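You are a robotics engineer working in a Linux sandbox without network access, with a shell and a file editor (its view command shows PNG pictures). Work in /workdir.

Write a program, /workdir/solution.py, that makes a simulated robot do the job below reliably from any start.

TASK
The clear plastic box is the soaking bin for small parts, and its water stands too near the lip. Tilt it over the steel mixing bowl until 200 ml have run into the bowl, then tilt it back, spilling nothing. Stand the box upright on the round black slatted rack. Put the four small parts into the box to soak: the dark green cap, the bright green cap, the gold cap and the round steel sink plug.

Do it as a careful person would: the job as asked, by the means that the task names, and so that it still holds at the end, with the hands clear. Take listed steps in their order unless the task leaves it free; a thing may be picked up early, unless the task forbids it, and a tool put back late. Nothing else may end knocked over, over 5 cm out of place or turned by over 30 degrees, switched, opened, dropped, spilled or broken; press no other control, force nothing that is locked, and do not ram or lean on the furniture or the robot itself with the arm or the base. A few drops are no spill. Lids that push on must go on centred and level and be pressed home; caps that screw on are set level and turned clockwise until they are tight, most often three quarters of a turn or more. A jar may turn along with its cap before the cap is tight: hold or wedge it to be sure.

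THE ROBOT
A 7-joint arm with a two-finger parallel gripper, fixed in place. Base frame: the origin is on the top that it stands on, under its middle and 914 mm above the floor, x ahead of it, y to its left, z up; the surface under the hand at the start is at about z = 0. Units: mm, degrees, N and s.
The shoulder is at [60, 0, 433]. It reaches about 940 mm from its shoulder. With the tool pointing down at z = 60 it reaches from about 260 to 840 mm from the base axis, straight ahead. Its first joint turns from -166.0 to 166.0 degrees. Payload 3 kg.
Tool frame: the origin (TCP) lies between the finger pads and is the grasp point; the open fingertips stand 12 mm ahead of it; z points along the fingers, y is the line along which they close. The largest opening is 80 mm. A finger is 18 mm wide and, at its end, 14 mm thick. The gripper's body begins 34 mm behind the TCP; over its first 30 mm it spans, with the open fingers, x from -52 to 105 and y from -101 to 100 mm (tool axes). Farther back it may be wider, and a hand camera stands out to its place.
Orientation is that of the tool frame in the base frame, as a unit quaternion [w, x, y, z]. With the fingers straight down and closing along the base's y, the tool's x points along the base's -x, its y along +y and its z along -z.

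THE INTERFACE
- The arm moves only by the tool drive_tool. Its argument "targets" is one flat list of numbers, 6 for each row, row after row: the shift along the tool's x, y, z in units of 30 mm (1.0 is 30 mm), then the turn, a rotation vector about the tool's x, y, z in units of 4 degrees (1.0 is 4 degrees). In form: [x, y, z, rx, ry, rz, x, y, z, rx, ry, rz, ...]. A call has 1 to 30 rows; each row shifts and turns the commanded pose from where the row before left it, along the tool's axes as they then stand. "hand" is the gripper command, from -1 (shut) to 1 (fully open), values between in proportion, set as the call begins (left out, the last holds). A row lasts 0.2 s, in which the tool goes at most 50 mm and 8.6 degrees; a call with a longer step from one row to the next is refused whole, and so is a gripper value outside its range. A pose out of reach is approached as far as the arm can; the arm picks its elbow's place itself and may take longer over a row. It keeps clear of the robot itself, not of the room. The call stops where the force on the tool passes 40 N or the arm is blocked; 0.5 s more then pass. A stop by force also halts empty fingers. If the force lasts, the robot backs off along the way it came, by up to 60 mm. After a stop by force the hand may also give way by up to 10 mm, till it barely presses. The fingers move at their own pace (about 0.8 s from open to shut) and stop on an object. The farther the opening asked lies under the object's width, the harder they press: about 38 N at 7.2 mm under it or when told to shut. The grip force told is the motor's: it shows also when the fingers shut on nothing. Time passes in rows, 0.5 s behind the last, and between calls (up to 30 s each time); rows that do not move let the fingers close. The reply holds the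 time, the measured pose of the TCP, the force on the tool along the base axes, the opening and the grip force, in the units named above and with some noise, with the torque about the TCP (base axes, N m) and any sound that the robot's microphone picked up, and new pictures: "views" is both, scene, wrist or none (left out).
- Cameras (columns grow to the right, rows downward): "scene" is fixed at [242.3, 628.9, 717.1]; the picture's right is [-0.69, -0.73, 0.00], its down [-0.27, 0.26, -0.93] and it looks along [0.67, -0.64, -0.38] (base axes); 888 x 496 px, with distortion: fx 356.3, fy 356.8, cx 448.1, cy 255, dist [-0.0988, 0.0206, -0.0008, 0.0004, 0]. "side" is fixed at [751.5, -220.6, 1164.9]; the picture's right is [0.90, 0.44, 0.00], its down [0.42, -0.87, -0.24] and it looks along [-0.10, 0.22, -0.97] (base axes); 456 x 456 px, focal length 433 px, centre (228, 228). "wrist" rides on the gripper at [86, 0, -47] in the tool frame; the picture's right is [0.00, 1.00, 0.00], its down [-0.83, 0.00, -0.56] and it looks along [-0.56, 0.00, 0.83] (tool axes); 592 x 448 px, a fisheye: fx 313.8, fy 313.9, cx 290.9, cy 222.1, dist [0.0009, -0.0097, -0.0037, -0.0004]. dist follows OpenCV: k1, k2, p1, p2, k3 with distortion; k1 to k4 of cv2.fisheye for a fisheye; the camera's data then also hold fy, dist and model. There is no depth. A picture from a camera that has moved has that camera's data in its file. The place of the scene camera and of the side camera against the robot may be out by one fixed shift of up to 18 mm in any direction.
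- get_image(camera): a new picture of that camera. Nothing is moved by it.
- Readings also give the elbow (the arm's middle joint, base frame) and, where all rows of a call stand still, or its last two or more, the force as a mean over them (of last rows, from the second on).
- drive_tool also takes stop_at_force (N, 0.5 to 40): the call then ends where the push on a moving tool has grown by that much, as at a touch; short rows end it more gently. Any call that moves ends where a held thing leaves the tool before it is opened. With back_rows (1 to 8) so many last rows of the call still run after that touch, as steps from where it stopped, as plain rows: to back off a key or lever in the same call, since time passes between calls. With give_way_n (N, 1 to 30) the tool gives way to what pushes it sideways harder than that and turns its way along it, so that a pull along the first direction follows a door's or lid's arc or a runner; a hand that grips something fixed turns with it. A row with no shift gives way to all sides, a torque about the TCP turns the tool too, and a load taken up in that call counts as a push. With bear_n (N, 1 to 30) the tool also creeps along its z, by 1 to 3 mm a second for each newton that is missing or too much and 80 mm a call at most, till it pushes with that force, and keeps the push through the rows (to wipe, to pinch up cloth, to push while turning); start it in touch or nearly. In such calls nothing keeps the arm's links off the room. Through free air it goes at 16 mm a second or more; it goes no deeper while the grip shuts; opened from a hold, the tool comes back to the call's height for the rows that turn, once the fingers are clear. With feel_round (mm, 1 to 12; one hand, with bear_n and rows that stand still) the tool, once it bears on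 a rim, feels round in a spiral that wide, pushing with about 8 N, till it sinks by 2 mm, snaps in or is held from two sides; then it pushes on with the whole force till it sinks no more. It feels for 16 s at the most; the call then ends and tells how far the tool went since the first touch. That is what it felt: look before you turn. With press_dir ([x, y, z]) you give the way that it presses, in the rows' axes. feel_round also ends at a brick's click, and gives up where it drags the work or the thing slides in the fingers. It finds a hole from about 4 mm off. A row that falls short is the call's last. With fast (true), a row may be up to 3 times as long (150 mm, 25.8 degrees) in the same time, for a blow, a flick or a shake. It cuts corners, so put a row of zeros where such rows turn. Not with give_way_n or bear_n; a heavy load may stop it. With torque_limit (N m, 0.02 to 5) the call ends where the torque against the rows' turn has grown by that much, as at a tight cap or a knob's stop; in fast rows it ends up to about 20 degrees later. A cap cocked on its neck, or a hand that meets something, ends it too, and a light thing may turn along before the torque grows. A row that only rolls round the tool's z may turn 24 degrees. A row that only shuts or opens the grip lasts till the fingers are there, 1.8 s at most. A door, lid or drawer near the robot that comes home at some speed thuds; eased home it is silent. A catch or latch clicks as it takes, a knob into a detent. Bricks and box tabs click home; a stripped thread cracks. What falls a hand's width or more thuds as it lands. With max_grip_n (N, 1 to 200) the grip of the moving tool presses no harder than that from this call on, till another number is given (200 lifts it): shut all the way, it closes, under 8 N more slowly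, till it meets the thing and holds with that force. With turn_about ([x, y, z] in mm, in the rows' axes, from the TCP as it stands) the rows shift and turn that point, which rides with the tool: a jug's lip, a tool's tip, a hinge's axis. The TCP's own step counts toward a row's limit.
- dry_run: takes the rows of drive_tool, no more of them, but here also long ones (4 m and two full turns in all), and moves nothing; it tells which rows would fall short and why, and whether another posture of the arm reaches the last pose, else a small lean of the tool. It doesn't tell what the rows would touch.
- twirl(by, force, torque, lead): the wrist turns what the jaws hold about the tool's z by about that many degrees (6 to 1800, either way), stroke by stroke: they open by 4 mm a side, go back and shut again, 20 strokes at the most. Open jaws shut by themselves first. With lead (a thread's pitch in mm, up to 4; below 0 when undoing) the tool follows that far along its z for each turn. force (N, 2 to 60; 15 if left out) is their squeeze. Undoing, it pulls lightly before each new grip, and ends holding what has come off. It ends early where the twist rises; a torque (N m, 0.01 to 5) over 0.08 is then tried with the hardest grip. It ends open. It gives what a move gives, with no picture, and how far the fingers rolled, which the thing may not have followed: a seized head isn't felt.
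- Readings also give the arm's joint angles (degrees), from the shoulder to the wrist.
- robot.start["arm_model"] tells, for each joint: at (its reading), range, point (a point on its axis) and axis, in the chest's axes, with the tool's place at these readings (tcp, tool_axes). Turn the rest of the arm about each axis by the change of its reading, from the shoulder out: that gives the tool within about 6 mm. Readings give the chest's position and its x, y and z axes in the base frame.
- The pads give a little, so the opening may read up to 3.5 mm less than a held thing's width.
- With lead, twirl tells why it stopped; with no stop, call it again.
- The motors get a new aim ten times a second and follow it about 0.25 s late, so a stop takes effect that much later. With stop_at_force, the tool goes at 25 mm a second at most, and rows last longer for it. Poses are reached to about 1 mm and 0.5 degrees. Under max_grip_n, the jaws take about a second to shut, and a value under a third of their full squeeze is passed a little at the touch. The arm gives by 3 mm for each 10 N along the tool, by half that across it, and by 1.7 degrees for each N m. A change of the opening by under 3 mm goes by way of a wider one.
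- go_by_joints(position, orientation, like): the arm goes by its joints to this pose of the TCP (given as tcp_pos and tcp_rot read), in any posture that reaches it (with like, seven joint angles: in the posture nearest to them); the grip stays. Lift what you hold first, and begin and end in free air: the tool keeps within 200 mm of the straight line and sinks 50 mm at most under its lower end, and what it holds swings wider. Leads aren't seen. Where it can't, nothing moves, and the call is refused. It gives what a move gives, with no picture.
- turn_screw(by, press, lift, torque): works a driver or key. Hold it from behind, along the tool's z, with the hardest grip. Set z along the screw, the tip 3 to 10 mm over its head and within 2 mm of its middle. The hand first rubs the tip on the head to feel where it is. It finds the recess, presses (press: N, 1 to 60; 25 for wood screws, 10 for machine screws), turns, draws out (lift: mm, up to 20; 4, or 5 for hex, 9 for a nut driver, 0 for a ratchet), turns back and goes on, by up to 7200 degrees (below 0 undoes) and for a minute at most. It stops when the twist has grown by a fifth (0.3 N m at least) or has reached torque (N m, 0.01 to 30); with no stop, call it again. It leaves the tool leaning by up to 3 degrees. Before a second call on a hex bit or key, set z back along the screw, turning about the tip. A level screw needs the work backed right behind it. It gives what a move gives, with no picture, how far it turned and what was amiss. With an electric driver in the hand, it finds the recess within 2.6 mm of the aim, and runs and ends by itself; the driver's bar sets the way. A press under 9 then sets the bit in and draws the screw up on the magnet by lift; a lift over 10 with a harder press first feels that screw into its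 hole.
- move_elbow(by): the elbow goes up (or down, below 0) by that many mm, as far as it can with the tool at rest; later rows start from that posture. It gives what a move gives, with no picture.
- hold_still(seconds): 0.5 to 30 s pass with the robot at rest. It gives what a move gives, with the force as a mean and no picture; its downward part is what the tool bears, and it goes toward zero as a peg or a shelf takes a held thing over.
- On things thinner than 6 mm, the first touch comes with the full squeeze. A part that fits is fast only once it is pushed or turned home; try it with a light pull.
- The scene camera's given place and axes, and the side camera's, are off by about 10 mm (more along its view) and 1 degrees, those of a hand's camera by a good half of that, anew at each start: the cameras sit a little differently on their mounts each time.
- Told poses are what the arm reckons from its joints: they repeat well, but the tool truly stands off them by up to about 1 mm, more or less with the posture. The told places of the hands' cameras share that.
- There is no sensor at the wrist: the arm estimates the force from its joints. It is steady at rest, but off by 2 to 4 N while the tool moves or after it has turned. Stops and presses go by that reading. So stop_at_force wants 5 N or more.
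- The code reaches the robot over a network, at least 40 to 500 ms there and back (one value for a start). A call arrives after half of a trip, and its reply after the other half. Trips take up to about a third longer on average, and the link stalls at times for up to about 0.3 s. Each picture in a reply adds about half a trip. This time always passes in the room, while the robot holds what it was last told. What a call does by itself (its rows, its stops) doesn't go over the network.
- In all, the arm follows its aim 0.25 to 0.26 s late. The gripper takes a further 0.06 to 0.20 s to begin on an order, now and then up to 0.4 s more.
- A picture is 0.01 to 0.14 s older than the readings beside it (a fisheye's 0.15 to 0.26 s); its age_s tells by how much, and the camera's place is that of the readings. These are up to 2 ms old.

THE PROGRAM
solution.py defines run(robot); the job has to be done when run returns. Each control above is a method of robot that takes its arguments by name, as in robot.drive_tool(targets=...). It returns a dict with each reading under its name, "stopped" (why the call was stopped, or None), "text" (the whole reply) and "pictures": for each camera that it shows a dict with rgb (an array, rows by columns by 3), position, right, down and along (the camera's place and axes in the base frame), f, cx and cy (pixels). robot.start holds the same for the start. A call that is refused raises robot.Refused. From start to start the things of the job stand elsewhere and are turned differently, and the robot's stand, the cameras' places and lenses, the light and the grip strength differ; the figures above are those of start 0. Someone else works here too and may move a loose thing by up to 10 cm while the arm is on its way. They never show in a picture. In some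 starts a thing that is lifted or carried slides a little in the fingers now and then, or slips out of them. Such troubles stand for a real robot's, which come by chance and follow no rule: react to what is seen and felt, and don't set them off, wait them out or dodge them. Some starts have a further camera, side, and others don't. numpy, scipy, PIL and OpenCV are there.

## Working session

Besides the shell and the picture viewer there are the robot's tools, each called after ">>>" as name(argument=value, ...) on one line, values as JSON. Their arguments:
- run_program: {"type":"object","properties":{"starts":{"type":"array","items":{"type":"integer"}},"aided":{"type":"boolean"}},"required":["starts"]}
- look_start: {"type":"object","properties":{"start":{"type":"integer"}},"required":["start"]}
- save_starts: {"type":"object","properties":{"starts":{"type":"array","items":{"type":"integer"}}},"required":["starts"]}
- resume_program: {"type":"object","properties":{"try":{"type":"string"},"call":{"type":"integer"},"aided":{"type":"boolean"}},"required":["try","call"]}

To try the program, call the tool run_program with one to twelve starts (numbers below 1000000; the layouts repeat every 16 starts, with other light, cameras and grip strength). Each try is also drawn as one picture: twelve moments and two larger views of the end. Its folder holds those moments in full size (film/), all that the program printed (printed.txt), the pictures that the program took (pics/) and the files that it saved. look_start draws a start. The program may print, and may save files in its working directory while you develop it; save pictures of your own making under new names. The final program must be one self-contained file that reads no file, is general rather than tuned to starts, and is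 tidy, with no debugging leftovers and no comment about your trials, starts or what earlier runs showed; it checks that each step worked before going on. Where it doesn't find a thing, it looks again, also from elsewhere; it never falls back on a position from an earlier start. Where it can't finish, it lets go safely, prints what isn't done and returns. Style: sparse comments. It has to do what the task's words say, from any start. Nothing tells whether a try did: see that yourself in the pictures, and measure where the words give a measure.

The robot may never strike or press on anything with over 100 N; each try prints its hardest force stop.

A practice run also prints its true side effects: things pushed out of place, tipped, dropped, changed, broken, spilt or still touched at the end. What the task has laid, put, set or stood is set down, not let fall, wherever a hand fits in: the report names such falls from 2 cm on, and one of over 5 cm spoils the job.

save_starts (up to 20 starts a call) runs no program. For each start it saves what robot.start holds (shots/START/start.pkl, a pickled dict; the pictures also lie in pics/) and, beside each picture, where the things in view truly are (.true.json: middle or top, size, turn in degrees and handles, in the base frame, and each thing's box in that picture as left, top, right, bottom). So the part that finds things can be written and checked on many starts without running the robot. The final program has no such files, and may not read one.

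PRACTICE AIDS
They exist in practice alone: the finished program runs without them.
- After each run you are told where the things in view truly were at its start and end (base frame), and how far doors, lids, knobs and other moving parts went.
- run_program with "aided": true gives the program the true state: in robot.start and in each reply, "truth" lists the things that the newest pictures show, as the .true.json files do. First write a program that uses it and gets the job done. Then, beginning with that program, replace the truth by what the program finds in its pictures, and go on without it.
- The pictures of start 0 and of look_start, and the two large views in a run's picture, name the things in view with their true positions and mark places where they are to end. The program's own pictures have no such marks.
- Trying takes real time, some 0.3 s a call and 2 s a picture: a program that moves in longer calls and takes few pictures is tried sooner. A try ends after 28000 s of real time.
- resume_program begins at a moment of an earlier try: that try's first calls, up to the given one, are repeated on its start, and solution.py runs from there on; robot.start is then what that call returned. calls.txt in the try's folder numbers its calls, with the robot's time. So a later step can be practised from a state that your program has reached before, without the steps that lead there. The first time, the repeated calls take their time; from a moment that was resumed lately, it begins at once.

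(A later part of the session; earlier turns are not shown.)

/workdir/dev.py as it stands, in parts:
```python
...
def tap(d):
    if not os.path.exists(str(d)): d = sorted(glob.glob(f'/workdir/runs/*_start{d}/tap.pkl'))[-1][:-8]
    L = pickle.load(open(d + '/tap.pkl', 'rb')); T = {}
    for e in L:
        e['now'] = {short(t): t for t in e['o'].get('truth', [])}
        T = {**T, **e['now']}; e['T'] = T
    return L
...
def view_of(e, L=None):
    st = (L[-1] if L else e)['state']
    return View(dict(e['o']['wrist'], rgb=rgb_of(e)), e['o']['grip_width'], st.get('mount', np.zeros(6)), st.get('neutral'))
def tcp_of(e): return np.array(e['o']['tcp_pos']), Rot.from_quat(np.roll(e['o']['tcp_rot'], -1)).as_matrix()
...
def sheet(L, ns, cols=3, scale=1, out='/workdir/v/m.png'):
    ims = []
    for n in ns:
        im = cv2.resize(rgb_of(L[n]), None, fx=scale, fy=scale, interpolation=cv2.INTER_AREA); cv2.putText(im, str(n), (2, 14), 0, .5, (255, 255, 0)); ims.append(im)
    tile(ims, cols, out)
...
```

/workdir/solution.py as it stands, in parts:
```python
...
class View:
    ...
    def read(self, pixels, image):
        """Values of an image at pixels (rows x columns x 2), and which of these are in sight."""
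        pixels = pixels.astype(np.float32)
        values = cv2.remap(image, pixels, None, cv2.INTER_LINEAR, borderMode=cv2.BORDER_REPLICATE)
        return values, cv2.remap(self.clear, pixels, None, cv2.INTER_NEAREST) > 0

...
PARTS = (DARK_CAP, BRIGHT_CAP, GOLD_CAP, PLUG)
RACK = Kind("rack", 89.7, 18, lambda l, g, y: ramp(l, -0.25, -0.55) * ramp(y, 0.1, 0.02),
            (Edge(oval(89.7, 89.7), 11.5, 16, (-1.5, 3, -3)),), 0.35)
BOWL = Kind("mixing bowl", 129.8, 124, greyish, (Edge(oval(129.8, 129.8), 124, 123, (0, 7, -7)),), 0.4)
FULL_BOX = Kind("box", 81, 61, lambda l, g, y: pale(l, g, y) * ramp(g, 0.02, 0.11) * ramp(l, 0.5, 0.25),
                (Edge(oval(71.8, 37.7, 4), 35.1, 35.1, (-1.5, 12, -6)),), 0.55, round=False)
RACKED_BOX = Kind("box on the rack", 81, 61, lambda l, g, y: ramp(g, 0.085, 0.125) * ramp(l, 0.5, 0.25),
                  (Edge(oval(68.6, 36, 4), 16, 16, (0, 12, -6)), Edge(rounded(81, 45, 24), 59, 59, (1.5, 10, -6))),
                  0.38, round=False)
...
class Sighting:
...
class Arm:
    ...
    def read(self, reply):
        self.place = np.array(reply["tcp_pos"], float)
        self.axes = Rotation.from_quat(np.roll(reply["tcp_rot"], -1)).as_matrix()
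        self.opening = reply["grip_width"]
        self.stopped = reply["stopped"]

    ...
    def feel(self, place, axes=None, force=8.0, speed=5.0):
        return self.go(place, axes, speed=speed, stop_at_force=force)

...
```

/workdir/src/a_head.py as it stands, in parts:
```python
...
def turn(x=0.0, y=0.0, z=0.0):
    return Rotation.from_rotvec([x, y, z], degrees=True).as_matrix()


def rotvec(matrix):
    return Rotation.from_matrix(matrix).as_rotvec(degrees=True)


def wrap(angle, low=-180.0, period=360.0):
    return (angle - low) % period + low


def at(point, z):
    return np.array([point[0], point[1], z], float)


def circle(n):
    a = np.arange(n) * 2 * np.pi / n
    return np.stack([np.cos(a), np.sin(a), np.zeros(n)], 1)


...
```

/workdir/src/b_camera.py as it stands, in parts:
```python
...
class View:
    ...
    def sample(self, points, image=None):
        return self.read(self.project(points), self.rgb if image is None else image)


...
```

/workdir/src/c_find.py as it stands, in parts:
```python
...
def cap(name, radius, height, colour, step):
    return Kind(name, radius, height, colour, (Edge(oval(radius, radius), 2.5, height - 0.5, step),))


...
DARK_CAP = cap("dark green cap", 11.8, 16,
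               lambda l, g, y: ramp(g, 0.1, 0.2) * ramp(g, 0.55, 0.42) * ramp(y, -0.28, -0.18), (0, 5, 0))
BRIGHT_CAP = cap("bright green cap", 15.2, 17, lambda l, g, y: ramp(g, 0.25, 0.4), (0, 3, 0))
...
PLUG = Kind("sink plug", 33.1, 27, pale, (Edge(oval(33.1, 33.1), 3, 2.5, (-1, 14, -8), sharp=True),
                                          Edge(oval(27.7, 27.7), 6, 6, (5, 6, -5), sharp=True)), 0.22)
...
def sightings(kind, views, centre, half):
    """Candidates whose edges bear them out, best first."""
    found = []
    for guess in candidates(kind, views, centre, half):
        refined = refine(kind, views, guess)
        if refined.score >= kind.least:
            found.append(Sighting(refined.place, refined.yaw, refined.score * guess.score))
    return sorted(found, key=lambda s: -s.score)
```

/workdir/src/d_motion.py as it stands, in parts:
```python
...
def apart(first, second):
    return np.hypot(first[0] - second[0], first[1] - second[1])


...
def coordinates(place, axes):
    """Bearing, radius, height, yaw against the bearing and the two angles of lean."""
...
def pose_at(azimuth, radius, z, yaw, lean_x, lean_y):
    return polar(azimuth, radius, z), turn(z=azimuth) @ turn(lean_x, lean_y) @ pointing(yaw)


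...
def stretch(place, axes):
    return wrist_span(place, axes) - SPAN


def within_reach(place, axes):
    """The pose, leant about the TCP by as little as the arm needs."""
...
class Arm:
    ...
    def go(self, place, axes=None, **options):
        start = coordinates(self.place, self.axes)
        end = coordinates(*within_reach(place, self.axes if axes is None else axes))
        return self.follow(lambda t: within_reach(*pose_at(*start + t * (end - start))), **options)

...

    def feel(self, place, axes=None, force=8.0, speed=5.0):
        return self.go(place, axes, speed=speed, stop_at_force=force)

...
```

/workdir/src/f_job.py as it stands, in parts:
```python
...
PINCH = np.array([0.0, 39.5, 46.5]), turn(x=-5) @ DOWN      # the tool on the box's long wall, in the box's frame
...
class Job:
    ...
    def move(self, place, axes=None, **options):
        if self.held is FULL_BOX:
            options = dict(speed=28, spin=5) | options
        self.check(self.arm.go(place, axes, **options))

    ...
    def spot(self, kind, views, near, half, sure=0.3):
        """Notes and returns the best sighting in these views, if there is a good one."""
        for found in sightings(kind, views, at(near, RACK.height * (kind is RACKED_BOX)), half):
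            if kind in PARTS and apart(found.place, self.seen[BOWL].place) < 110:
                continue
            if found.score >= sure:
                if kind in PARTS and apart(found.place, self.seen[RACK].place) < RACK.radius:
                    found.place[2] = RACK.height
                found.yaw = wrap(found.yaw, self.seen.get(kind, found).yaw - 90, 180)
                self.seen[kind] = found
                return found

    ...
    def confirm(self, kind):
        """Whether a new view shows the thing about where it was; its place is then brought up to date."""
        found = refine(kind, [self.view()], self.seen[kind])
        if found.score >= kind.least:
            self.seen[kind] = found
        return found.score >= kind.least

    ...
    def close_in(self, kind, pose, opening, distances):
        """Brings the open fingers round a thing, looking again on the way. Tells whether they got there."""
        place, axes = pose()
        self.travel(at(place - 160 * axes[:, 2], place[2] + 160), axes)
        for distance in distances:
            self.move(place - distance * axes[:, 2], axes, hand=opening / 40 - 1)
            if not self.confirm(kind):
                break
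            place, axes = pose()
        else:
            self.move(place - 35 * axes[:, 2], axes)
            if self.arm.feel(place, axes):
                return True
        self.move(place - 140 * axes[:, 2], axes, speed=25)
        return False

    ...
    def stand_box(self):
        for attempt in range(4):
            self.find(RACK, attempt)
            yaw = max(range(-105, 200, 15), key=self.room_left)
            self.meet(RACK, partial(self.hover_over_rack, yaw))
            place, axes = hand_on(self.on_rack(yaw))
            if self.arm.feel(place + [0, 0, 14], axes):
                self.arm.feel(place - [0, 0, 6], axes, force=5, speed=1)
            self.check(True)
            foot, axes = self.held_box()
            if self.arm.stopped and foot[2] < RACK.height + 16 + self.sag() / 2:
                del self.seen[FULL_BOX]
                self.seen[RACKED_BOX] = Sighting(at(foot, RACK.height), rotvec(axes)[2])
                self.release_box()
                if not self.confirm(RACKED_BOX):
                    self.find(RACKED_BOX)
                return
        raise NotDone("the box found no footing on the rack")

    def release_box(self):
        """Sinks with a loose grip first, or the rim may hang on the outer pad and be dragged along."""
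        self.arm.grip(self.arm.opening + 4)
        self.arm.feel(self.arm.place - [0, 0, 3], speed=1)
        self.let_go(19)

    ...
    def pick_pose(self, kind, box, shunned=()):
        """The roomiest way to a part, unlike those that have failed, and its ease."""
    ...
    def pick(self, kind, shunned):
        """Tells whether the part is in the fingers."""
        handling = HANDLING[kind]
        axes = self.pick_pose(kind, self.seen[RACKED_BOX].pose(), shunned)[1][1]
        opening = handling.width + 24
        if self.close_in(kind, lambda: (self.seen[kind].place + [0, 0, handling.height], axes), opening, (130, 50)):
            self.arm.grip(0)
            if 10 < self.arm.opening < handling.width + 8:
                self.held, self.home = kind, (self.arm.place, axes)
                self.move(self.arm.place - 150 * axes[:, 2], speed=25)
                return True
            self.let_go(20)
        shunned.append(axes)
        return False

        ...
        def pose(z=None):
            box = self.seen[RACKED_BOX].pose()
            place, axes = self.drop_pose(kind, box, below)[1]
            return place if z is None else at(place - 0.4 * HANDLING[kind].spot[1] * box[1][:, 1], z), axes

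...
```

```bash
cd /workdir; cat > caps.py <<'E'
from dev import *
for d in sys.argv[1:]:
    L=tap(d); st=L[-1]['state']; B=st['box'][1]; y=rotvec(B)[2]; T=L[-1]['T']; B=turn(z=y+wrap(T['box']['yaw']-y,-90,180))
    rel=[i for i,e in enumerate(L) if e['tag'].endswith('put_in/let_go/grip')]
    f=lambda e,k:'%d,%d,%d/%d'%(*((np.array(e['T'][k]['centre'])-at(e['T']['box']['centre'],18))@B).round(),e['T'][k]['tilt'])
    print(d[-3:],'dark',f(L[rel[0]-1],'dark'),f(L[rel[0]],'dark'),f(L[rel[0]+1],'dark'),'w',L[rel[0]-1]['o']['grip_width'],L[rel[0]]['o']['grip_width'],'| bright',f(L[rel[1]-1],'bright'),f(L[rel[1]+1],'bright'),f(L[rel[1]+1],'dark'),'| gold',f(L[rel[2]-1],'gold'),f(L[rel[2]+1],'gold'))
E
python3 caps.py runs/025*; python3 - <<'E'
from dev import *
L=tap(176)
for e in L[23:50]:
    t=e['now'].get('box')
    if t and e['n'] in (24,25,26,30,33,34,35,37,40,42,43,44,45,46,47,48):
        p,R=tcp_of(e); B=R@PINCH[1].T
        print(e['n'],e['tag'][-16:],p[2],((np.array(t['centre'])-p)@B).round(1),'tilt',t['tilt'],t['foot_top_z'],'hand tilt %.1f'%np.degrees(np.arccos(B[2,2])),e['o']['grip_width'],e['o']['wrist_force'],e['o']['stopped'])
E
```

```text
176 dark -42,-1,45/0 -45,20,12/0 -45,20,12/0 w 23.8 28.7 | bright -19,-18,17/0 -19,-18,13/0 -45,20,12/0 | gold -20,17,30/0 -17,16,21/32
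184 dark -44,1,44/0 -42,16,12/0 -42,16,12/0 w 23.9 29.0 | bright -19,-19,17/0 -19,-18,13/0 -41,15,12/0 | gold -19,20,30/0 -16,19,21/34
185 dark -43,1,46/7 -40,-4,12/0 -40,-4,12/0 w 23.9 28.9 | bright -20,-18,32/4 -19,-16,20/36 -40,-4,12/0 | gold -19,18,29/0 -19,18,14/0
186 dark -44,1,45/4 -47,-10,12/0 -47,-10,12/0 w 23.8 28.7 | bright -19,-14,29/10 -19,-15,13/0 -48,-11,12/0 | gold -20,18,27/0 -19,16,14/0
187 dark -43,0,44/0 -43,0,12/0 -43,0,12/0 w 23.8 28.8 | bright -18,-19,20/1 -17,-18,13/0 -43,-2,12/0 | gold -18,17,28/0 -19,16,14/0
188 dark -44,1,44/1 -44,1,12/0 -44,1,12/0 w 24.2 29.0 | bright -20,-17,21/0 -20,-17,13/0 -49,2,12/0 | gold -19,18,28/0 -19,18,14/0
189 dark -44,0,45/0 -42,-20,12/0 -42,-20,12/0 w 24.1 29.2 | bright -19,-18,31/10 -17,-15,20/35 -42,-20,12/0 | gold -19,18,28/1 -19,17,14/0
190 dark -44,1,44/0 -44,1,12/0 -44,1,12/0 w 24.1 29.0 | bright -19,-18,20/0 -19,-18,13/0 -49,0,12/0 | gold -18,18,29/1 -18,17,14/0
191 dark -41,-1,45/1 -43,-21,12/0 -43,-21,12/0 w 23.6 28.7 | bright -19,-17,29/2 -18,-17,20/35 -45,-22,12/0 | gold -19,16,28/0 -19,16,14/0
24 ox/take_box/grip 46.1 [ -0.2 -38.6 -16.1] tilt 0 [0.0, 61.0] hand tilt 0.1 3.0 [-0.1, -1.7, -1.6] None
25 take_box/move/go 86.0 [  0.2 -38.6 -19. ] tilt 0 [37.0, 98.0] hand tilt 0.1 3.0 [-0.3, -1.1, -3.7] None
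26 take_box/move/go 196.6 [ -0.2 -38.8 -18.6] tilt 0 [147.0, 208.0] hand tilt 0.1 3.0 [1.5, -3.3, -6.0] None
30 pour/tilt 204.8 [  0.1 -38.7 -18.4] tilt 15 [137.0, 237.0] hand tilt 14.9 3.0 [4.7, -0.6, -3.9] None
33 pour/tilt 224.4 [ -0.1 -38.6 -18.6] tilt 44 [133.0, 289.0] hand tilt 43.8 2.6 [2.4, -1.3, -4.1] None
34 pour/wait 224.4 [ -0.1 -38.7 -18.5] tilt 44 [133.0, 289.0] hand tilt 43.7 2.6 [1.6, -1.3, -3.1] None
35 pour/tilt 186.8 [ -0.1 -38.5 -18.8] tilt 0 [137.0, 199.0] hand tilt 0.3 2.6 [2.3, 1.5, 0.4] None
37 pour 186.8 [ -0.1 -38.6 -18.8] tilt 0 [137.0, 199.0] hand tilt 0.3 2.6 [1.8, 1.6, 0.1] None
40 k/travel/move/go 175.2 [  0.1 -38.6 -19.1] tilt 1 [125.0, 187.0] hand tilt 0.6 2.6 [1.7, -1.3, -1.4] None
42 box/meet/confirm 99.3 [ -0.6 -39.1 -19.2] tilt 0 [50.0, 111.0] hand tilt 0.3 2.6 [0.7, -0.2, -3.2] None
43 tand_box/feel/go 78.1 [ -0.6 -38.7 -18.1] tilt 0 [29.0, 90.0] hand tilt 0.1 2.6 [1.2, 0.9, 1.7] None
44 tand_box/feel/go 70.3 [ -0.6 -38.6 -18.3] tilt 0 [21.0, 82.0] hand tilt 0.1 2.6 [1.1, -1.1, -4.6] stopped in row 11: the force on the tool changed by as much as was asked; the commanded pose now lies on the row's line, as far along as the tool got
45 release_box/grip 70.1 [  0.  -36.6 -20.1] tilt 2 [18.0, 82.0] hand tilt 0.0 7.6 [1.8, -0.6, -2.8] None
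46 ease_box/feel/go 67.0 [ -0.2 -36.8 -19. ] tilt 0 [18.0, 79.0] hand tilt 0.0 7.6 [-1.4, -1.6, 0.8] None
47 _box/let_go/grip 67.4 [ -0.5 -29.7 -19.4] tilt 0 [18.0, 79.0] hand tilt 0.0 26.7 [-1.6, -0.6, 0.3] None
48 x/let_go/move/go 117.6 [  1.3 -29.4 -69.6] tilt 0 [18.0, 79.0] hand tilt 0.0 26.7 [-3.2, -2.9, -2.3] None
```

```bash
cd /workdir; python3 - <<'E'
p='src/f_job.py'; s=open(p).read()
s=s.replace("self.arm.feel(place - [0, 0, 6], axes, force=5, speed=1)","self.arm.feel(place - [0, 0, 7], axes, speed=1)")
s=s.replace("self.arm.feel(self.arm.place - [0, 0, 3], speed=1)","self.arm.feel(self.arm.place - [0, 0, 6], speed=2)")
open(p,'w').write(s)
E
cat > fault.py <<'E'

# fault injection
_move = Job.move
def mv(self, place, axes=None, **o):
    if o.get('speed') == 5 and not hasattr(self, 'f1'):
        self.f1 = 1; o['speed'] = 20; place = place + [0, 0, 110]
    _move(self, place, axes, **o)
Job.move = mv
Job.soak = lambda self, kind: None
E
cat src/*.py tap.py fault.py > solution.py
```

```text
(no output)
```

>>> run_program(starts=[176], aided=true)

```text
start 176: the program ran to its end; ended at 165 s after 52 calls; force stops 0; side effects: none; picture: runs/026_start176/film.png
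truly, at the start (base frame, mm): food box middle [666.0, -204.0, 30.0], turned 171.0 degrees; steel mixing bowl middle [967.0, -53.0, 63.0], turned -94.0 degrees; trivet middle [360.0, -136.0, 9.0], turned 15.0 degrees; green bottle cap middle [720.0, 0.0, 8.0], turned 180.0 degrees; plug middle [614.0, -22.0, 14.0], turned 32.0 degrees; lid middle [500.0, 10.0, 10.0], turned 180.0 degrees; lid middle [400.0, 20.0, 9.0], turned 180.0 degrees; kataifi pastry strip middle [520.0, -592.0, 126.0]; kataifi pastry strip middle [521.0, -589.0, 114.0]; kataifi pastry strip middle [566.0, -593.0, 128.0]; kataifi pastry strip middle [562.0, -601.0, 117.0]
truly, at the end (base frame, mm): food box middle [359.0, -135.0, 48.0], turned 171.0 degrees; steel mixing bowl middle [967.0, -53.0, 63.0], turned -94.0 degrees; trivet middle [360.0, -136.0, 9.0], turned 15.0 degrees; green bottle cap middle [720.0, 0.0, 8.0], turned 180.0 degrees; plug middle [614.0, -22.0, 14.0], turned 32.0 degrees; lid middle [500.0, 10.0, 10.0], turned 180.0 degrees; lid middle [400.0, 20.0, 9.0], turned 180.0 degrees; white enamel bowl middle [125.0, -265.0, 39.0], turned 180.0 degrees
```

```bash
cd /workdir; cat > boxlog.py <<'E'
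from dev import *
L=tap(sys.argv[1])
for e in L[int(sys.argv[2]):int(sys.argv[3])]:
    t=e['now'].get('box')
    if t and not e['tag'].endswith('tilt'):
        p,R=tcp_of(e); B=R@PINCH[1].T
        print(e['n'],e['tag'][-16:],p[2],((np.array(t['centre'])-p)@B).round(1),t['centre'][:2],'tilt',t['tilt'],t['foot_top_z'],'w',e['o']['grip_width'],e['o']['gripper_force'],'Fz',e['o']['wrist_force'][2],(e['o']['stopped'] or '')[:20])
E
python3 boxlog.py 176 24 28; python3 boxlog.py 176 42 51
```

```text
24 ox/take_box/grip 46.3 [  0.  -38.4 -16.2] [666.0, -204.0] tilt 0 [0.0, 61.0] w 3.0 37.9 Fz 0.6 
25 e_box/mv/move/go 196.0 [ -0.4 -38.3 -15.7] [665.0, -204.0] tilt 0 [149.0, 210.0] w 3.0 37.9 Fz -2.3 
26 e_box/mv/move/go 196.2 [ -0.3 -38.  -15.9] [666.0, -204.0] tilt 0 [149.0, 210.0] w 3.0 37.9 Fz -3.6 
27 ravel/mv/move/go 227.1 [ -0.7 -39.  -16.1] [907.0, 44.0] tilt 0 [181.0, 242.0] w 3.0 38.4 Fz -0.8 
42 box/meet/confirm 100.3 [ -0.4 -38.7 -16.3] [359.0, -136.0] tilt 0 [54.0, 115.0] w 2.6 38.1 Fz -1.2 
43 tand_box/feel/go 78.2 [ -0.5 -38.5 -16.1] [359.0, -135.0] tilt 0 [32.0, 93.0] w 2.6 37.8 Fz 1.0 
44 tand_box/feel/go 64.4 [ -0.7 -38.5 -15.7] [359.0, -135.0] tilt 1 [18.0, 80.0] w 2.6 38.4 Fz -1.9 stopped in row 18: t
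45 release_box/grip 64.4 [ -0.7 -38.5 -16.7] [359.0, -135.0] tilt 0 [18.0, 79.0] w 7.6 0.0 Fz -0.7 
46 ease_box/feel/go 58.6 [ -0.3 -38.5 -10.9] [359.0, -135.0] tilt 0 [18.0, 79.0] w 7.6 0.1 Fz 0.5 
47 _box/let_go/grip 58.6 [ -0.2 -38.5 -10.9] [359.0, -135.0] tilt 0 [18.0, 79.0] w 26.7 0.1 Fz 0.1 
48 et_go/mv/move/go 108.4 [  0.2 -37.5 -60.7] [359.0, -135.0] tilt 0 [18.0, 79.0] w 26.7 0.0 Fz -1.3 
49 x/let_go/rise/go 175.2 [  -0.3  -38.1 -127.3] [359.0, -135.0] tilt 0 [18.0, 79.0] w 26.7 0.1 Fz -1.9 
50 tand_box/confirm 175.2 [  -0.6  -37.8 -127.4] [359.0, -135.0] tilt 0 [18.0, 79.0] w 26.7 0.1 Fz -1.8 
```

```bash
cd /workdir; cat > mkres.py <<'E'
# usage: mkres.py dir call home_call 'body'
from dev import *
d,n,h,body=sys.argv[1],int(sys.argv[2]),int(sys.argv[3]),sys.argv[4]
L=tap(d); st=L[n]['state']; p,R=tcp_of(L[h])
code=f'''
_names = {{k.name: k for k in (*PARTS, RACK, BOWL, FULL_BOX, RACKED_BOX)}}
def _body(self):
    self.mount[:] = {st['mount'].tolist()}; self.neutral = np.float32({st['neutral'].tolist()})
    self.seen = {{_names[k]: Sighting(np.array(v[0]), v[1], v[2]) for k, v in {({k:(v[0].tolist(),float(v[1]),float(v[2])) for k,v in st['seen'].items()})!r}.items()}}
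    self.held = _names.get({st['held']!r}); self.home = np.array({p.tolist()}), np.array({R.tolist()})
    {body}
Job.run = _body
'''
open('solution.py','w').write(''.join(open(f).read() for f in sorted(glob.glob('src/*.py')))+open('tap.py').read()+code)
E
python3 mkres.py runs/022_start176 25 24 'self.give_back(); self.find(FULL_BOX, 1); self.attempt([self.bring_box, self.pour, self.stand_box], "x")'
```

```text
(no output)
```

>>> resume_program(try="022_start176", call=25, aided=true)

```text
start 176: the program ran to its end; ended at 235 s after 58 calls; force stops 0; side effects: none; picture: runs/027_start176/film.png
truly, at the start (base frame, mm): food box middle [666.0, -204.0, 30.0], turned 171.0 degrees; steel mixing bowl middle [967.0, -53.0, 63.0], turned -94.0 degrees; trivet middle [360.0, -136.0, 9.0], turned 15.0 degrees; green bottle cap middle [720.0, 0.0, 8.0], turned 180.0 degrees; plug middle [614.0, -22.0, 14.0], turned 32.0 degrees; lid middle [500.0, 10.0, 10.0], turned 180.0 degrees; lid middle [400.0, 20.0, 9.0], turned 180.0 degrees; kataifi pastry strip middle [520.0, -592.0, 126.0]; kataifi pastry strip middle [521.0, -589.0, 114.0]; kataifi pastry strip middle [566.0, -593.0, 128.0]; kataifi pastry strip middle [562.0, -601.0, 117.0]
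truly, at the end (base frame, mm): food box middle [360.0, -134.0, 48.0], turned -175.0 degrees; steel mixing bowl middle [967.0, -53.0, 63.0], turned -94.0 degrees; trivet middle [360.0, -136.0, 9.0], turned 15.0 degrees; green bottle cap middle [720.0, 0.0, 8.0], turned 180.0 degrees; plug middle [614.0, -22.0, 14.0], turned 32.0 degrees; lid middle [500.0, 10.0, 10.0], turned 180.0 degrees; lid middle [400.0, 20.0, 9.0], turned 180.0 degrees; white enamel bowl middle [125.0, -265.0, 39.0], turned 180.0 degrees
```

```bash
cd /workdir; ls runs/027_start176; python3 boxlog.py runs/027_start176 0 9;  python3 boxlog.py runs/027_start176 13 30
```

```text
calls.txt
film
film.png
pics
printed.txt
solution.py
tap.pkl
0  196.6 [ -0.2 -38.  -16.8] [666.0, -203.0] tilt 0 [150.0, 211.0] w 3.0 37.6 Fz -1.4 
1 ive_back/move/go 106.6 [ -0.2 -37.9 -16.4] [666.0, -203.0] tilt 0 [59.0, 120.0] w 3.0 37.9 Fz -2.6 
2 ive_back/feel/go 46.9 [ -0.3 -38.6 -16.8] [666.0, -204.0] tilt 0 [0.0, 61.0] w 3.0 37.9 Fz -0.8 
3 back/let_go/grip 46.8 [ -0.2 -38.7 -16.7] [666.0, -204.0] tilt 0 [0.0, 61.0] w 31.0 0.1 Fz 1.3 
4 k/let_go/move/go 97.2 [ -0.1 -39.  -67.1] [666.0, -204.0] tilt 0 [0.0, 61.0] w 31.0 0.0 Fz -0.2 
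5 k/let_go/rise/go 174.9 [   0.2  -38.8 -144.8] [666.0, -204.0] tilt 0 [0.0, 61.0] w 31.0 0.0 Fz -1.5 
6 ive_back/rise/go 225.2 [  -0.1  -39.4 -195.1] [666.0, -204.0] tilt 0 [0.0, 61.0] w 31.0 0.0 Fz -0.1 
7 _at/travel/swing 260.3 [  -3.4  -48.7 -227. ] [666.0, -204.0] tilt 0 [0.0, 61.0] w 31.0 0.0 Fz 2.2 
8 ody/find/look_at 260.0 [  -3.7  -49.1 -226.6] [666.0, -204.0] tilt 0 [0.0, 61.0] w 31.0 0.0 Fz 1.6 
13 close_in/confirm 86.6 [  0.  -42.3 -56.7] [666.0, -204.0] tilt 0 [0.0, 61.0] w 36.0 0.1 Fz 1.8 
14 close_in/move/go 81.5 [ -0.7 -41.8 -51.4] [666.0, -204.0] tilt 0 [0.0, 61.0] w 36.0 0.0 Fz 1.0 
15 close_in/feel/go 46.3 [  0.1 -39.2 -16.2] [666.0, -204.0] tilt 0 [0.0, 61.0] w 36.0 0.0 Fz 0.1 
16 ox/take_box/grip 46.5 [ -0.  -38.2 -16.4] [666.0, -203.0] tilt 0 [0.0, 61.0] w 3.0 38.1 Fz -1.2 
17 take_box/move/go 85.6 [  0.1 -39.  -36.4] [666.0, -204.0] tilt 6 [14.0, 84.0] w 7.3 37.9 Fz -2.6 
18 ive_back/feel/go 63.2 [  0.1 -42.2 -33.2] [666.0, -207.0] tilt 0 [0.0, 61.0] w 7.3 38.0 Fz -4.3 stopped in row 12: t
19 back/let_go/grip 63.1 [  0.  -42.4 -33. ] [666.0, -207.0] tilt 0 [0.0, 61.0] w 35.0 0.1 Fz -0.7 
20 k/let_go/move/go 113.4 [ -0.1 -43.4 -83.3] [666.0, -207.0] tilt 0 [0.0, 61.0] w 35.0 0.2 Fz -0.9 
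21 k/let_go/rise/go 175.4 [  -0.4  -42.5 -145.3] [666.0, -207.0] tilt 0 [0.0, 61.0] w 35.0 0.2 Fz -0.9 
22 ive_back/rise/go 224.6 [  -0.1  -42.8 -194.5] [666.0, -207.0] tilt 0 [0.0, 61.0] w 35.0 0.0 Fz -2.5 
23 _at/travel/swing 260.1 [  -7.3  -50.  -226.7] [666.0, -207.0] tilt 0 [0.0, 61.0] w 35.0 0.0 Fz -0.8 
24 box/find/look_at 260.0 [  -7.2  -50.  -226.6] [666.0, -207.0] tilt 0 [0.0, 61.0] w 35.0 0.0 Fz 0.5 
25 _in/travel/swing 206.9 [   0.3  -53.6 -177.1] [666.0, -207.0] tilt 0 [0.0, 61.0] w 35.0 0.1 Fz 1.8 
26 close_in/move/go 150.7 [   0.4  -50.1 -120.6] [666.0, -207.0] tilt 0 [0.0, 61.0] w 35.0 0.0 Fz -0.6 
27 close_in/confirm 150.6 [   0.9  -50.1 -120.5] [666.0, -207.0] tilt 0 [0.0, 61.0] w 35.0 0.0 Fz -1.5 
28 close_in/move/go 86.4 [  0.1 -43.  -56.3] [666.0, -207.0] tilt 0 [0.0, 61.0] w 35.0 0.1 Fz -1.9 
29 close_in/confirm 86.7 [  0.1 -43.1 -56.6] [666.0, -207.0] tilt 0 [0.0, 61.0] w 35.0 0.1 Fz -2.3 
```

```bash
cd /workdir; python3 - <<'E'
from dev import *
L=tap('runs/025_start187'); print([(e['n'],e['tag'],list(e['state']['seen'])[-1]) for e in L[49:53]])
E
python3 mkres.py runs/025_start187 51 24 'for kind, lean in zip(PARTS, (70, 62, 80, 60)):
        self.find(kind); self.pick(kind, [])
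        p = polar(bearing(self.home[0]) + 3, 520, 110); az = bearing(p)
        self.travel(at(p, 200), pointing(az + 90 * (kind is PLUG) * 0)); self.move(at(p, 150), pointing(az, -lean), spin=5); self.move(at(p, 115), speed=10)
        self.arm.grip(70); self.held = None; self.move(at(p, 250), pointing(az)); self.arm.wait(2); self.seen[kind] = Sighting(at(p, 0))
        self.attempt([partial(self.soak, kind)], kind.name)'
```

```text
[(49, 'stand_box/release_box/let_go/rise/go', 'box on the rack'), (50, 'stand_box/confirm', 'box on the rack'), (51, 'soak/find/look_at/travel/swing', 'box on the rack'), (52, 'soak/find/look_at', 'box on the rack')]
```

>>> resume_program(try="025_start187", call=51, aided=true)

```text
start 187: the program ran to its end; ended at 250 s after 48 calls; force stops 1, the hardest at 48 N; side effects: food box does not stay where it was left; picture: runs/028_start187/film.png
truly, at the start (base frame, mm): food box middle [609.0, 374.0, 30.0], turned -36.0 degrees; steel mixing bowl middle [702.0, 626.0, 63.0], turned -125.0 degrees; trivet middle [409.0, 193.0, 9.0], turned -29.0 degrees; green bottle cap middle [509.0, 509.0, 8.0], turned -135.0 degrees; plug middle [377.0, 458.0, 14.0], turned -111.0 degrees; lid middle [346.0, 361.0, 10.0], turned -135.0 degrees; lid middle [269.0, 297.0, 9.0], turned -135.0 degrees
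truly, at the end (base frame, mm): food box middle [410.0, 194.0, 48.0], turned -122.0 degrees; steel mixing bowl middle [702.0, 626.0, 63.0], turned -125.0 degrees; trivet middle [409.0, 193.0, 9.0], turned -29.0 degrees; green bottle cap middle [583.0, 545.0, 13.0], turned -27.0 degrees; plug middle [377.0, 458.0, 14.0], turned -111.0 degrees; lid middle [346.0, 361.0, 10.0], turned -135.0 degrees; lid middle [385.0, 153.0, 31.0], turned -162.0 degrees; white enamel bowl middle [276.0, -99.0, 39.0], turned -135.0 degrees; butcher block board middle [746.0, 18.0, 19.0], turned -135.0 degrees; peeled shrimp middle [371.0, -264.0, 13.0]; kataifi pastry strip middle [785.0, -48.0, 114.0]; kataifi pastry strip middle [787.0, -51.0, 126.0]
Traceback (most recent call last):
  File "solution.py", line 1079, in run
    _run(Tap(robot))
    ~~~~^^^^^^^^^^^^
  File "solution.py", line 1049, in run
    Job(robot).run()
    ~~~~~~~~~~~~~~^^
  File "solution.py", line 1091, in _body
    self.find(kind); self.pick(kind, [])
                     ~~~~~~~~~^^^^^^^^^^
  File "solution.py", line 953, in pick
    if self.close_in(kind, lambda: (self.seen[kind].place + [0, 0, handling.height], axes), opening, (130, 50)):
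       ~~~~~~~~~~~~~^^^^^^^^^^^^^^^^^^^^^^^^^^^^^^^^^^^^^^^^^^^^^^^^^^^^^^^^^^^^^^^^^^^^^^^^^^^^^^^^^^^^^^^^^^^
  File "solution.py", line 782, in close_in
    self.move(place - 35 * axes[:, 2], axes)
    ~~~~~~~~~^^^^^^^^^^^^^^^^^^^^^^^^^^^^^^^
  File "solution.py", line 663, in move
    self.check(self.arm.go(place, axes, **options))
    ~~~~~~~~~~^^^^^^^^^^^^^^^^^^^^^^^^^^^^^^^^^^^^^
  File "solution.py", line 658, in check
    raise NotDone(f"the arm was held up ({self.arm.stopped or 'out of reach'})")
<run_path>.NotDone: the arm was held up (stopped in row 4: the force on the tool passed its limit at 48 N (the readings are from after the stop); the commanded pose is now the measured one)
[])
                     ~~~~~~~~~^^^^^^^^^^
  File "solution.py", line 953, in pick
    if self.close_in(kind, lambda: (self.seen[kind].place + [0, 0, handling.height], axes), opening, (130, 50)):
       ~~~~~~~~~~~~~^^^^^^^^^^^^^^^^^^^^^^^^^^^^^^^^^^^^^^^^^^^^^^^^^^^^^^^^^^^^^^^^^^^^^^^^^^^^^^^^^^^^^^^^^^^
  File "solution.py", line 782, in close_in
    self.move(place - 35 * axes[:, 2], axes)
    ~~~~~~~~~^^^^^^^^^^^^^^^^^^^^^^^^^^^^^^^
  File "solution.py", line 663, in move
    self.check(self.arm.go(place, axes, **options))
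    ~~~~~~~~~~^^^^^^^^^^^^^^^^^^^^^^^^^^^^^^^^^^^^^
  File "solution.py", line 658, in check
    raise NotDone(f"the arm was held up ({self.arm.stopped or 'out of reach'})")
<run_path>.NotDone: the arm was held up (stopped in row 4: the force on the tool passed its limit at 48 N (the readings are from after the stop); the commanded pose is now the measured one)
```

```bash
cd /workdir; cat runs/028_start187/printed.txt | head -3; python3 - <<'E'
from dev import *
L=tap('runs/028_start187')
for e in L:
    o=e['o']
    k='dark' if e['n']<27 else 'bright'
    t=e['now'].get(k)
    if 'wrist' in o or o['stopped'] or 'grip' in e['tag']: print(e['n'],e['tag'][-26:],o['tcp_pos'],o['grip_width'],(o['stopped'] or '')[15:45],t and (t['centre'],t['tilt']), [v[0].round() for n,v in e['state'].get('seen',{}).items() if n.startswith(k)])
E
```

```text
Traceback (most recent call last):
  File "solution.py", line 1079, in run
    _run(Tap(robot))
2 _body/find/look_at [489.2, 487.9, 260.2] 26.7  ([509.0, 509.0, 8.0], 0) [array([509., 511.,   0.])]
5 body/pick/close_in/confirm [510.0, 510.6, 149.6] 47.7  ([509.0, 509.0, 8.0], 0) [array([510., 511.,   0.])]
7 body/pick/close_in/confirm [509.9, 508.4, 70.2] 47.7  ([509.0, 509.0, 8.0], 0) [array([509., 510.,   0.])]
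10 _body/pick/grip [508.4, 509.0, 20.6] 24.0  ([509.0, 509.0, 8.0], 0) [array([508., 509.,   0.])]
15 _body/grip [383.4, 407.8, 115.1] 69.4  ([545.0, 564.0, 13.0], 90) [array([508., 509.,   0.])]
19 _body/soak/find/look_at [364.2, 384.3, 259.7] 69.4  ([583.0, 545.0, 13.0], 90) [array([383., 408.,   0.])]
21 _body/soak/find/look_at [364.3, 384.2, 260.3] 69.4  ([583.0, 545.0, 13.0], 90) [array([383., 408.,   0.])]
24 soak/pick/close_in/confirm [267.6, 295.2, 150.4] 48.4  ([583.0, 545.0, 13.0], 90) [array([268., 295.,   0.])]
26 soak/pick/close_in/confirm [272.1, 299.3, 69.9] 48.4  ([583.0, 545.0, 13.0], 90) [array([272., 299.,   0.])]
29 _body/soak/pick/grip [271.3, 301.3, 20.0] 30.7  ([271.0, 297.0, 9.0], 0) [array([270., 297.,   0.])]
33 y/soak/put_in/meet/confirm [387.5, 157.4, 175.0] 30.7  ([385.0, 154.0, 164.0], 0) [array([270., 297.,   0.])]
37 dy/soak/put_in/let_go/grip [387.2, 156.5, 73.8] 35.8  ([385.0, 152.0, 31.0], 0) [array([270., 297.,   0.])]
40 _body/soak [386.9, 156.5, 175.3] 35.8  ([385.0, 152.0, 31.0], 0) [array([270., 297.,   0.])]
42 _body/find/look_at [252.0, 272.3, 259.7] 35.8  ([385.0, 152.0, 31.0], 0) [array([270., 297.,   0.])]
45 body/pick/close_in/confirm [403.8, 147.6, 168.6] 54.7  ([385.0, 152.0, 31.0], 0) [array([404., 148.,  18.])]
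47 body/pick/close_in/confirm [389.0, 155.0, 90.9] 54.7  ([385.0, 152.0, 31.0], 0) [array([389., 155.,  18.])]
48 body/pick/close_in/move/go [389.6, 155.4, 90.9] 54.8 4: the force on the tool passe ([385.0, 153.0, 31.0], 0) [array([389., 155.,  18.])]
```

```bash
cd /workdir; cat > green.py <<'E'
from dev import *
rows=[]
for d in sorted(glob.glob('runs/0[12]*/tap.pkl')):
    if d[5:8] not in ('012','019','022','025'): continue
    L=tap(d[:-8])
    es=[e for e in L if 'wrist' in e['o'] and e['tag']=='soak/find/look_at'][:2]
    for e in es:
        v=view_of(e,L)
        for k,own,rival in (('dark',DARK_CAP,BRIGHT_CAP),('bright',BRIGHT_CAP,DARK_CAP)):
            t=e['now'].get(k)
            if not t or t['foot_top_z'][0]>1: continue
            c=np.array(t['centre']); 
            if apart(c,v.told_place)>260: continue
            val,cl=v.sample(at(c,own.height)+circle(12)[None]*5,v.soft)
            if cl.mean()<1: continue
            sc=[max([s.score for s in sightings(K,[v],at(c,0),20)]+[0]) for K in (own,rival)]
            rows.append((k,d[-11:-8],*val[0].mean(0),*sc))
for k in ('dark','bright'):
    a=np.array([r[2:] for r in rows if r[0]==k]); print(k,len(a)); print(np.percentile(a,[0,5,50,95,100],axis=0), 'min own-rival',(a[:,3]-a[:,4]).min())
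E
python3 green.py
```

```text
dark 19
[[-0.21  0.2  -0.12  0.31  0.  ]
 [-0.15  0.2  -0.12  0.36  0.  ]
 [-0.05  0.21 -0.11  0.42  0.  ]
 [ 0.04  0.23 -0.1   0.45  0.  ]
 [ 0.05  0.23 -0.1   0.48  0.  ]] min own-rival 0.31344426695427074
bright 19
[[-0.74  0.27 -0.1   0.23  0.  ]
 [-0.72  0.27 -0.1   0.28  0.  ]
 [-0.13  0.46 -0.04  0.6   0.27]
 [ 0.13  0.67  0.07  0.69  0.31]
 [ 0.14  0.7   0.07  0.71  0.34]] min own-rival -0.06190000941746021
```

```bash
cd /workdir; python3 - <<'E'
p='src/c_find.py'; s=open(p).read()
s=s.replace('''        if refined.score >= kind.least:
            found.append(''','''        if refined.score >= kind.least and not (kind is DARK_CAP and sightings(BRIGHT_CAP, views, refined.place, 8)):
            found.append(''')
s=s.replace('"""Candidates whose edges bear them out, best first."""','"""Candidates whose edges bear them out, best first. The bright cap\'s shade must not pass for the dark cap."""')
open(p,'w').write(s)
p='src/d_motion.py'; s=open(p).read()
s=s.replace('''    def feel(self, place, axes=None, force=8.0, speed=5.0):
        return self.go(place, axes, speed=speed, stop_at_force=force)''','''    def feel(self, place, axes=None, force=8.0, speed=5.0, **options):
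        return self.go(place, axes, speed=speed, stop_at_force=force, **options)''')
open(p,'w').write(s)
p='src/f_job.py'; s=open(p).read()
old=s[s.index("        for distance in distances:"):s.index("        self.move(place - 140 * axes[:, 2]")]
new='''        for distance in distances:
            if not (self.arm.feel(place - distance * axes[:, 2], axes, force=15, hand=opening / 40 - 1)
                    and self.confirm(kind)):
                break
            place, axes = pose()
        else:
            if self.arm.feel(place, axes, force=10):
                return True
'''
s=s.replace(old,new)
s=s.replace('''                if kind in PARTS and apart(found.place, self.seen[RACK].place) < RACK.radius:
                    found.place[2] = RACK.height
''','''                if kind in PARTS and apart(found.place, self.seen[RACK].place) < RACK.radius + 10:
                    raised = sightings(kind, views, at(found.place, RACK.height), 40)[:1]
                    found = next((s for s in raised if apart(s.place, self.seen[RACK].place) < RACK.radius), found)
''')
s=s.replace("handling.width + 8:","handling.width + 4:")
open(p,'w').write(s)
E
python3 green.py | tail -7
python3 mkres.py runs/025_start187 51 24 'for kind, lean in zip(PARTS, (70, 62, 80, 60)):
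        self.find(kind); self.pick(kind, [])
        p = polar(bearing(self.home[0]) + 3, 440, 110); az = bearing(p)
        self.travel(at(p, 200), pointing(az + 90 * (kind is PLUG) * 0)); self.move(at(p, 150), pointing(az, -lean), spin=5); self.move(at(p, 105), speed=10)
        self.arm.grip(70); self.held = None; self.move(at(p, 250), pointing(az)); self.arm.wait(2); self.seen[kind] = Sighting(at(p, 0))
        self.attempt([partial(self.soak, kind)], kind.name)'
```

```text
 [ 0.05  0.23 -0.1   0.48  0.  ]] min own-rival 0.31344426695427074
bright 19
[[-0.74  0.27 -0.1   0.23  0.  ]
 [-0.72  0.27 -0.1   0.28  0.  ]
 [-0.13  0.46 -0.04  0.6   0.  ]
 [ 0.13  0.67  0.07  0.69  0.  ]
 [ 0.14  0.7   0.07  0.71  0.  ]] min own-rival 0.2282622818182496
```

>>> resume_program(try="025_start187", call=51, aided=true)

```text
start 187: the program ran to its end; ended at 551 s after 165 calls; force stops 0; side effects: none; picture: runs/029_start187/film.png
truly, at the start (base frame, mm): food box middle [609.0, 374.0, 30.0], turned -36.0 degrees; steel mixing bowl middle [702.0, 626.0, 63.0], turned -125.0 degrees; trivet middle [409.0, 193.0, 9.0], turned -29.0 degrees; green bottle cap middle [509.0, 509.0, 8.0], turned -135.0 degrees; plug middle [377.0, 458.0, 14.0], turned -111.0 degrees; lid middle [346.0, 361.0, 10.0], turned -135.0 degrees; lid middle [269.0, 297.0, 9.0], turned -135.0 degrees
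truly, at the end (base frame, mm): food box middle [409.0, 192.0, 48.0], turned -121.0 degrees; steel mixing bowl middle [702.0, 626.0, 63.0], turned -125.0 degrees; trivet middle [409.0, 193.0, 9.0], turned -29.0 degrees; green bottle cap middle [379.0, 153.0, 35.0], turned 95.0 degrees; plug middle [199.0, 264.0, 17.0], turned -9.0 degrees; lid middle [385.0, 184.0, 32.0], turned -93.0 degrees; lid middle [415.0, 168.0, 31.0], turned 66.0 degrees; black pot lid middle [1046.0, 403.0, 167.0], turned -111.0 degrees; black pot middle [1046.0, 403.0, 69.0], turned -100.0 degrees; serving platter middle [1099.0, 676.0, 14.0], turned -45.0 degrees
Not done: sink plug, as row 8 steps farther than a row can; nothing moved.
```

```bash
cd /workdir; python3 - <<'E'
from dev import *
L=tap('runs/029_start187')
cur=None; ks=iter(['dark','bright','gold','plug']); ims=[]
for i,e in enumerate(L):
    o=e['o']
    if e['tag']=='_body/pick/grip': k=next(ks)
    if i<10: continue
    t=e['now'].get(k)
    if (e['tag'].endswith('grip') and 'pick' not in e['tag'][:10]) or o['stopped'] or ('wrist' in o and 'soak/find' in e['tag']): print(e['n'],e['tag'][-22:],np.round(o['tcp_pos']),o['grip_width'],(o['stopped'] or '')[15:35],k,t and (np.round(t['centre']),t['tilt']))
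print(L[-1]['tag'],L[-2]['tag'],L[-3]['tag'],coordinates(*tcp_of(L[-2])))
E
```

```text
15 _body/grip [334. 345. 105.] 69.7  dark (array([379., 407.,  13.]), 90)
19 body/soak/find/look_at [315. 321. 260.] 69.7  dark (array([379., 407.,  13.]), 90)
26 _body/soak/pick/grip [380. 411.  20.] 27.6  dark (array([380., 407.,  13.]), 90)
34 oak/put_in/let_go/grip [388. 158.  74.] 32.6  dark (array([381., 154.,  35.]), 90)
53 _body/grip [293. 373. 105.] 69.5  bright (array([310., 397.,   9.]), 180)
57 body/soak/find/look_at [277. 348. 260.] 69.5  bright (array([310., 397.,   9.]), 180)
59 body/soak/find/look_at [277. 348. 260.] 69.5  bright (array([310., 397.,   9.]), 180)
66 _body/soak/pick/grip [310. 397.  21.] 30.4  bright (array([309., 397.,   9.]), 180)
74 oak/put_in/let_go/grip [416. 169.  46.] 35.4  bright (array([415., 168.,  31.]), 180)
93 _body/grip [316. 358. 105.] 69.7  gold (array([414., 382.,  10.]), 0)
97 body/soak/find/look_at [298. 334. 260.] 69.7  gold (array([414., 382.,  10.]), 0)
104 _body/soak/pick/grip [415. 381.  22.] 31.7  gold (array([415., 382.,  10.]), 0)
110 dy/soak/put_in/feel/go [385. 184.  59.] 31.7 16: the force on the gold (array([385., 184.,  47.]), 0)
111 oak/put_in/let_go/grip [385. 184.  59.] 36.7  gold (array([385., 184.,  32.]), 0)
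130 _body/grip [290. 374. 105.] 70.4  plug (array([199., 264.,  17.]), 139)
134 body/soak/find/look_at [275. 350. 260.] 70.4  plug (array([199., 264.,  17.]), 139)
136 body/soak/find/look_at [274. 350. 260.] 70.4  plug (array([199., 264.,  17.]), 139)
138 ak/find/guesses/survey [428. 308. 430.] 70.4  plug (array([199., 264.,  17.]), 139)
140 ak/find/guesses/survey [540.   0. 430.] 70.4  plug (array([199., 264.,  17.]), 139)
142 ak/find/guesses/survey [ 428. -308.  430.] 70.4  plug (array([199., 264.,  17.]), 139)
144 body/soak/find/look_at [218. 291. 260.] 70.4  plug (array([199., 264.,  17.]), 139)
146 body/soak/find/look_at [218. 289. 260.] 70.4  plug (array([199., 264.,  17.]), 139)
148 body/soak/find/look_at [461. 356. 260.] 70.4  plug (array([199., 264.,  17.]), 139)
150 body/soak/find/look_at [460. 356. 260.] 70.4  plug (array([199., 264.,  17.]), 139)
152 ak/find/guesses/survey [360. 520. 380.] 70.4  plug (array([199., 264.,  17.]), 139)
154 ak/find/guesses/survey [624. 205. 380.] 70.4  plug (array([199., 264.,  17.]), 139)
156 ak/find/guesses/survey [ 624. -206.  380.] 70.4  plug (array([199., 264.,  17.]), 139)
158 ak/find/guesses/survey [ 404. -492.  380.] 70.4  plug (array([199., 264.,  17.]), 139)
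160 body/soak/find/look_at [652. 373. 260.] 70.4  plug (array([199., 264.,  17.]), 139)
162 body/soak/find/look_at [652. 373. 260.] 70.4  plug (array([199., 264.,  17.]), 139)
_body/soak/pick/close_in/travel/swing/go _body/soak/find/look_at _body/soak/find/look_at/travel/swing [ 32.18 700.03 259.9  -69.88  -0.25  -0.06]
```

```bash
cd /workdir; python3 - <<'E'
from dev import *
L=tap('runs/029_start187')
print([(e['n'],e['tag'],e['name']) for e in L[-4:]], L[-1]['state']['seen']['sink plug'])
e=L[162]
class R: start=e['o']
j=Job(R); names={k.name:k for k in (*PARTS,RACK,BOWL,FULL_BOX,RACKED_BOX)}
j.seen={names[k]:Sighting(*v) for k,v in L[-1]['state']['seen'].items()}
ease,(p,A)=j.pick_pose(PLUG,j.seen[RACKED_BOX].pose()); print(ease,p,coordinates(p,A),stretch(p,A))
q=at(p-160*A[:,2],p[2]+160); print(q,stretch(q,A),coordinates(*within_reach(q,A)))
print([coordinates(*tcp_of(e)) for e in L[-3:]])
s=coordinates(*tcp_of(L[162])); en=coordinates(*within_reach(q,A))
print([coordinates(*within_reach(*pose_at(*s+t*(en-s))))[[1,3,4,5]].round() for t in np.linspace(0,1,12)])
sheet(L,[160,162],2)
E
```

```text
[(160, '_body/soak/find/look_at', 'drive_tool'), (161, '_body/soak/find/look_at/travel/swing', 'go_by_joints'), (162, '_body/soak/find/look_at', 'drive_tool'), (163, '_body/soak/pick/close_in/travel/swing/go', 'drive_tool')] (array([1039.42,  699.67,    0.  ]), np.float64(0.0), np.float64(0.17318034426735468))
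-1014.1017208491983 [1039.42  699.67   23.  ] [  35.54 1203.66   23.    180.      0.    -40.  ] 337.4074254038478
[955.74 639.88 183.  ] 200.42883924870785 [  35.54 1100.82  183.    180.      0.    -80.  ]
[array([ 32.17, 699.97, 259.9 , -69.87,  -0.25,  -0.06]), array([ 32.18, 700.03, 259.9 , -69.88,  -0.25,  -0.06]), array([ 33.46, 863.79, 228.1 ,  32.03,  -0.38, -49.15])]
[array([700., -70.,  -0.,  -0.]), array([736., -47.,  -0.,  -7.]), array([773., -24.,  -0., -15.]), array([809.,  -2.,  -0., -22.]), array([846.,  21.,  -0., -29.]), array([882.,  44.,  -0., -36.]), array([919.,  66.,  -0., -84.]), array([955.,  89.,  -0., -91.]), array([992., 112.,  -0., -98.]), array([1028.,  135.,   -0., -105.]), array([1064.,  157.,   -0., -113.]), array([1101.,  180.,    0., -120.])]
```

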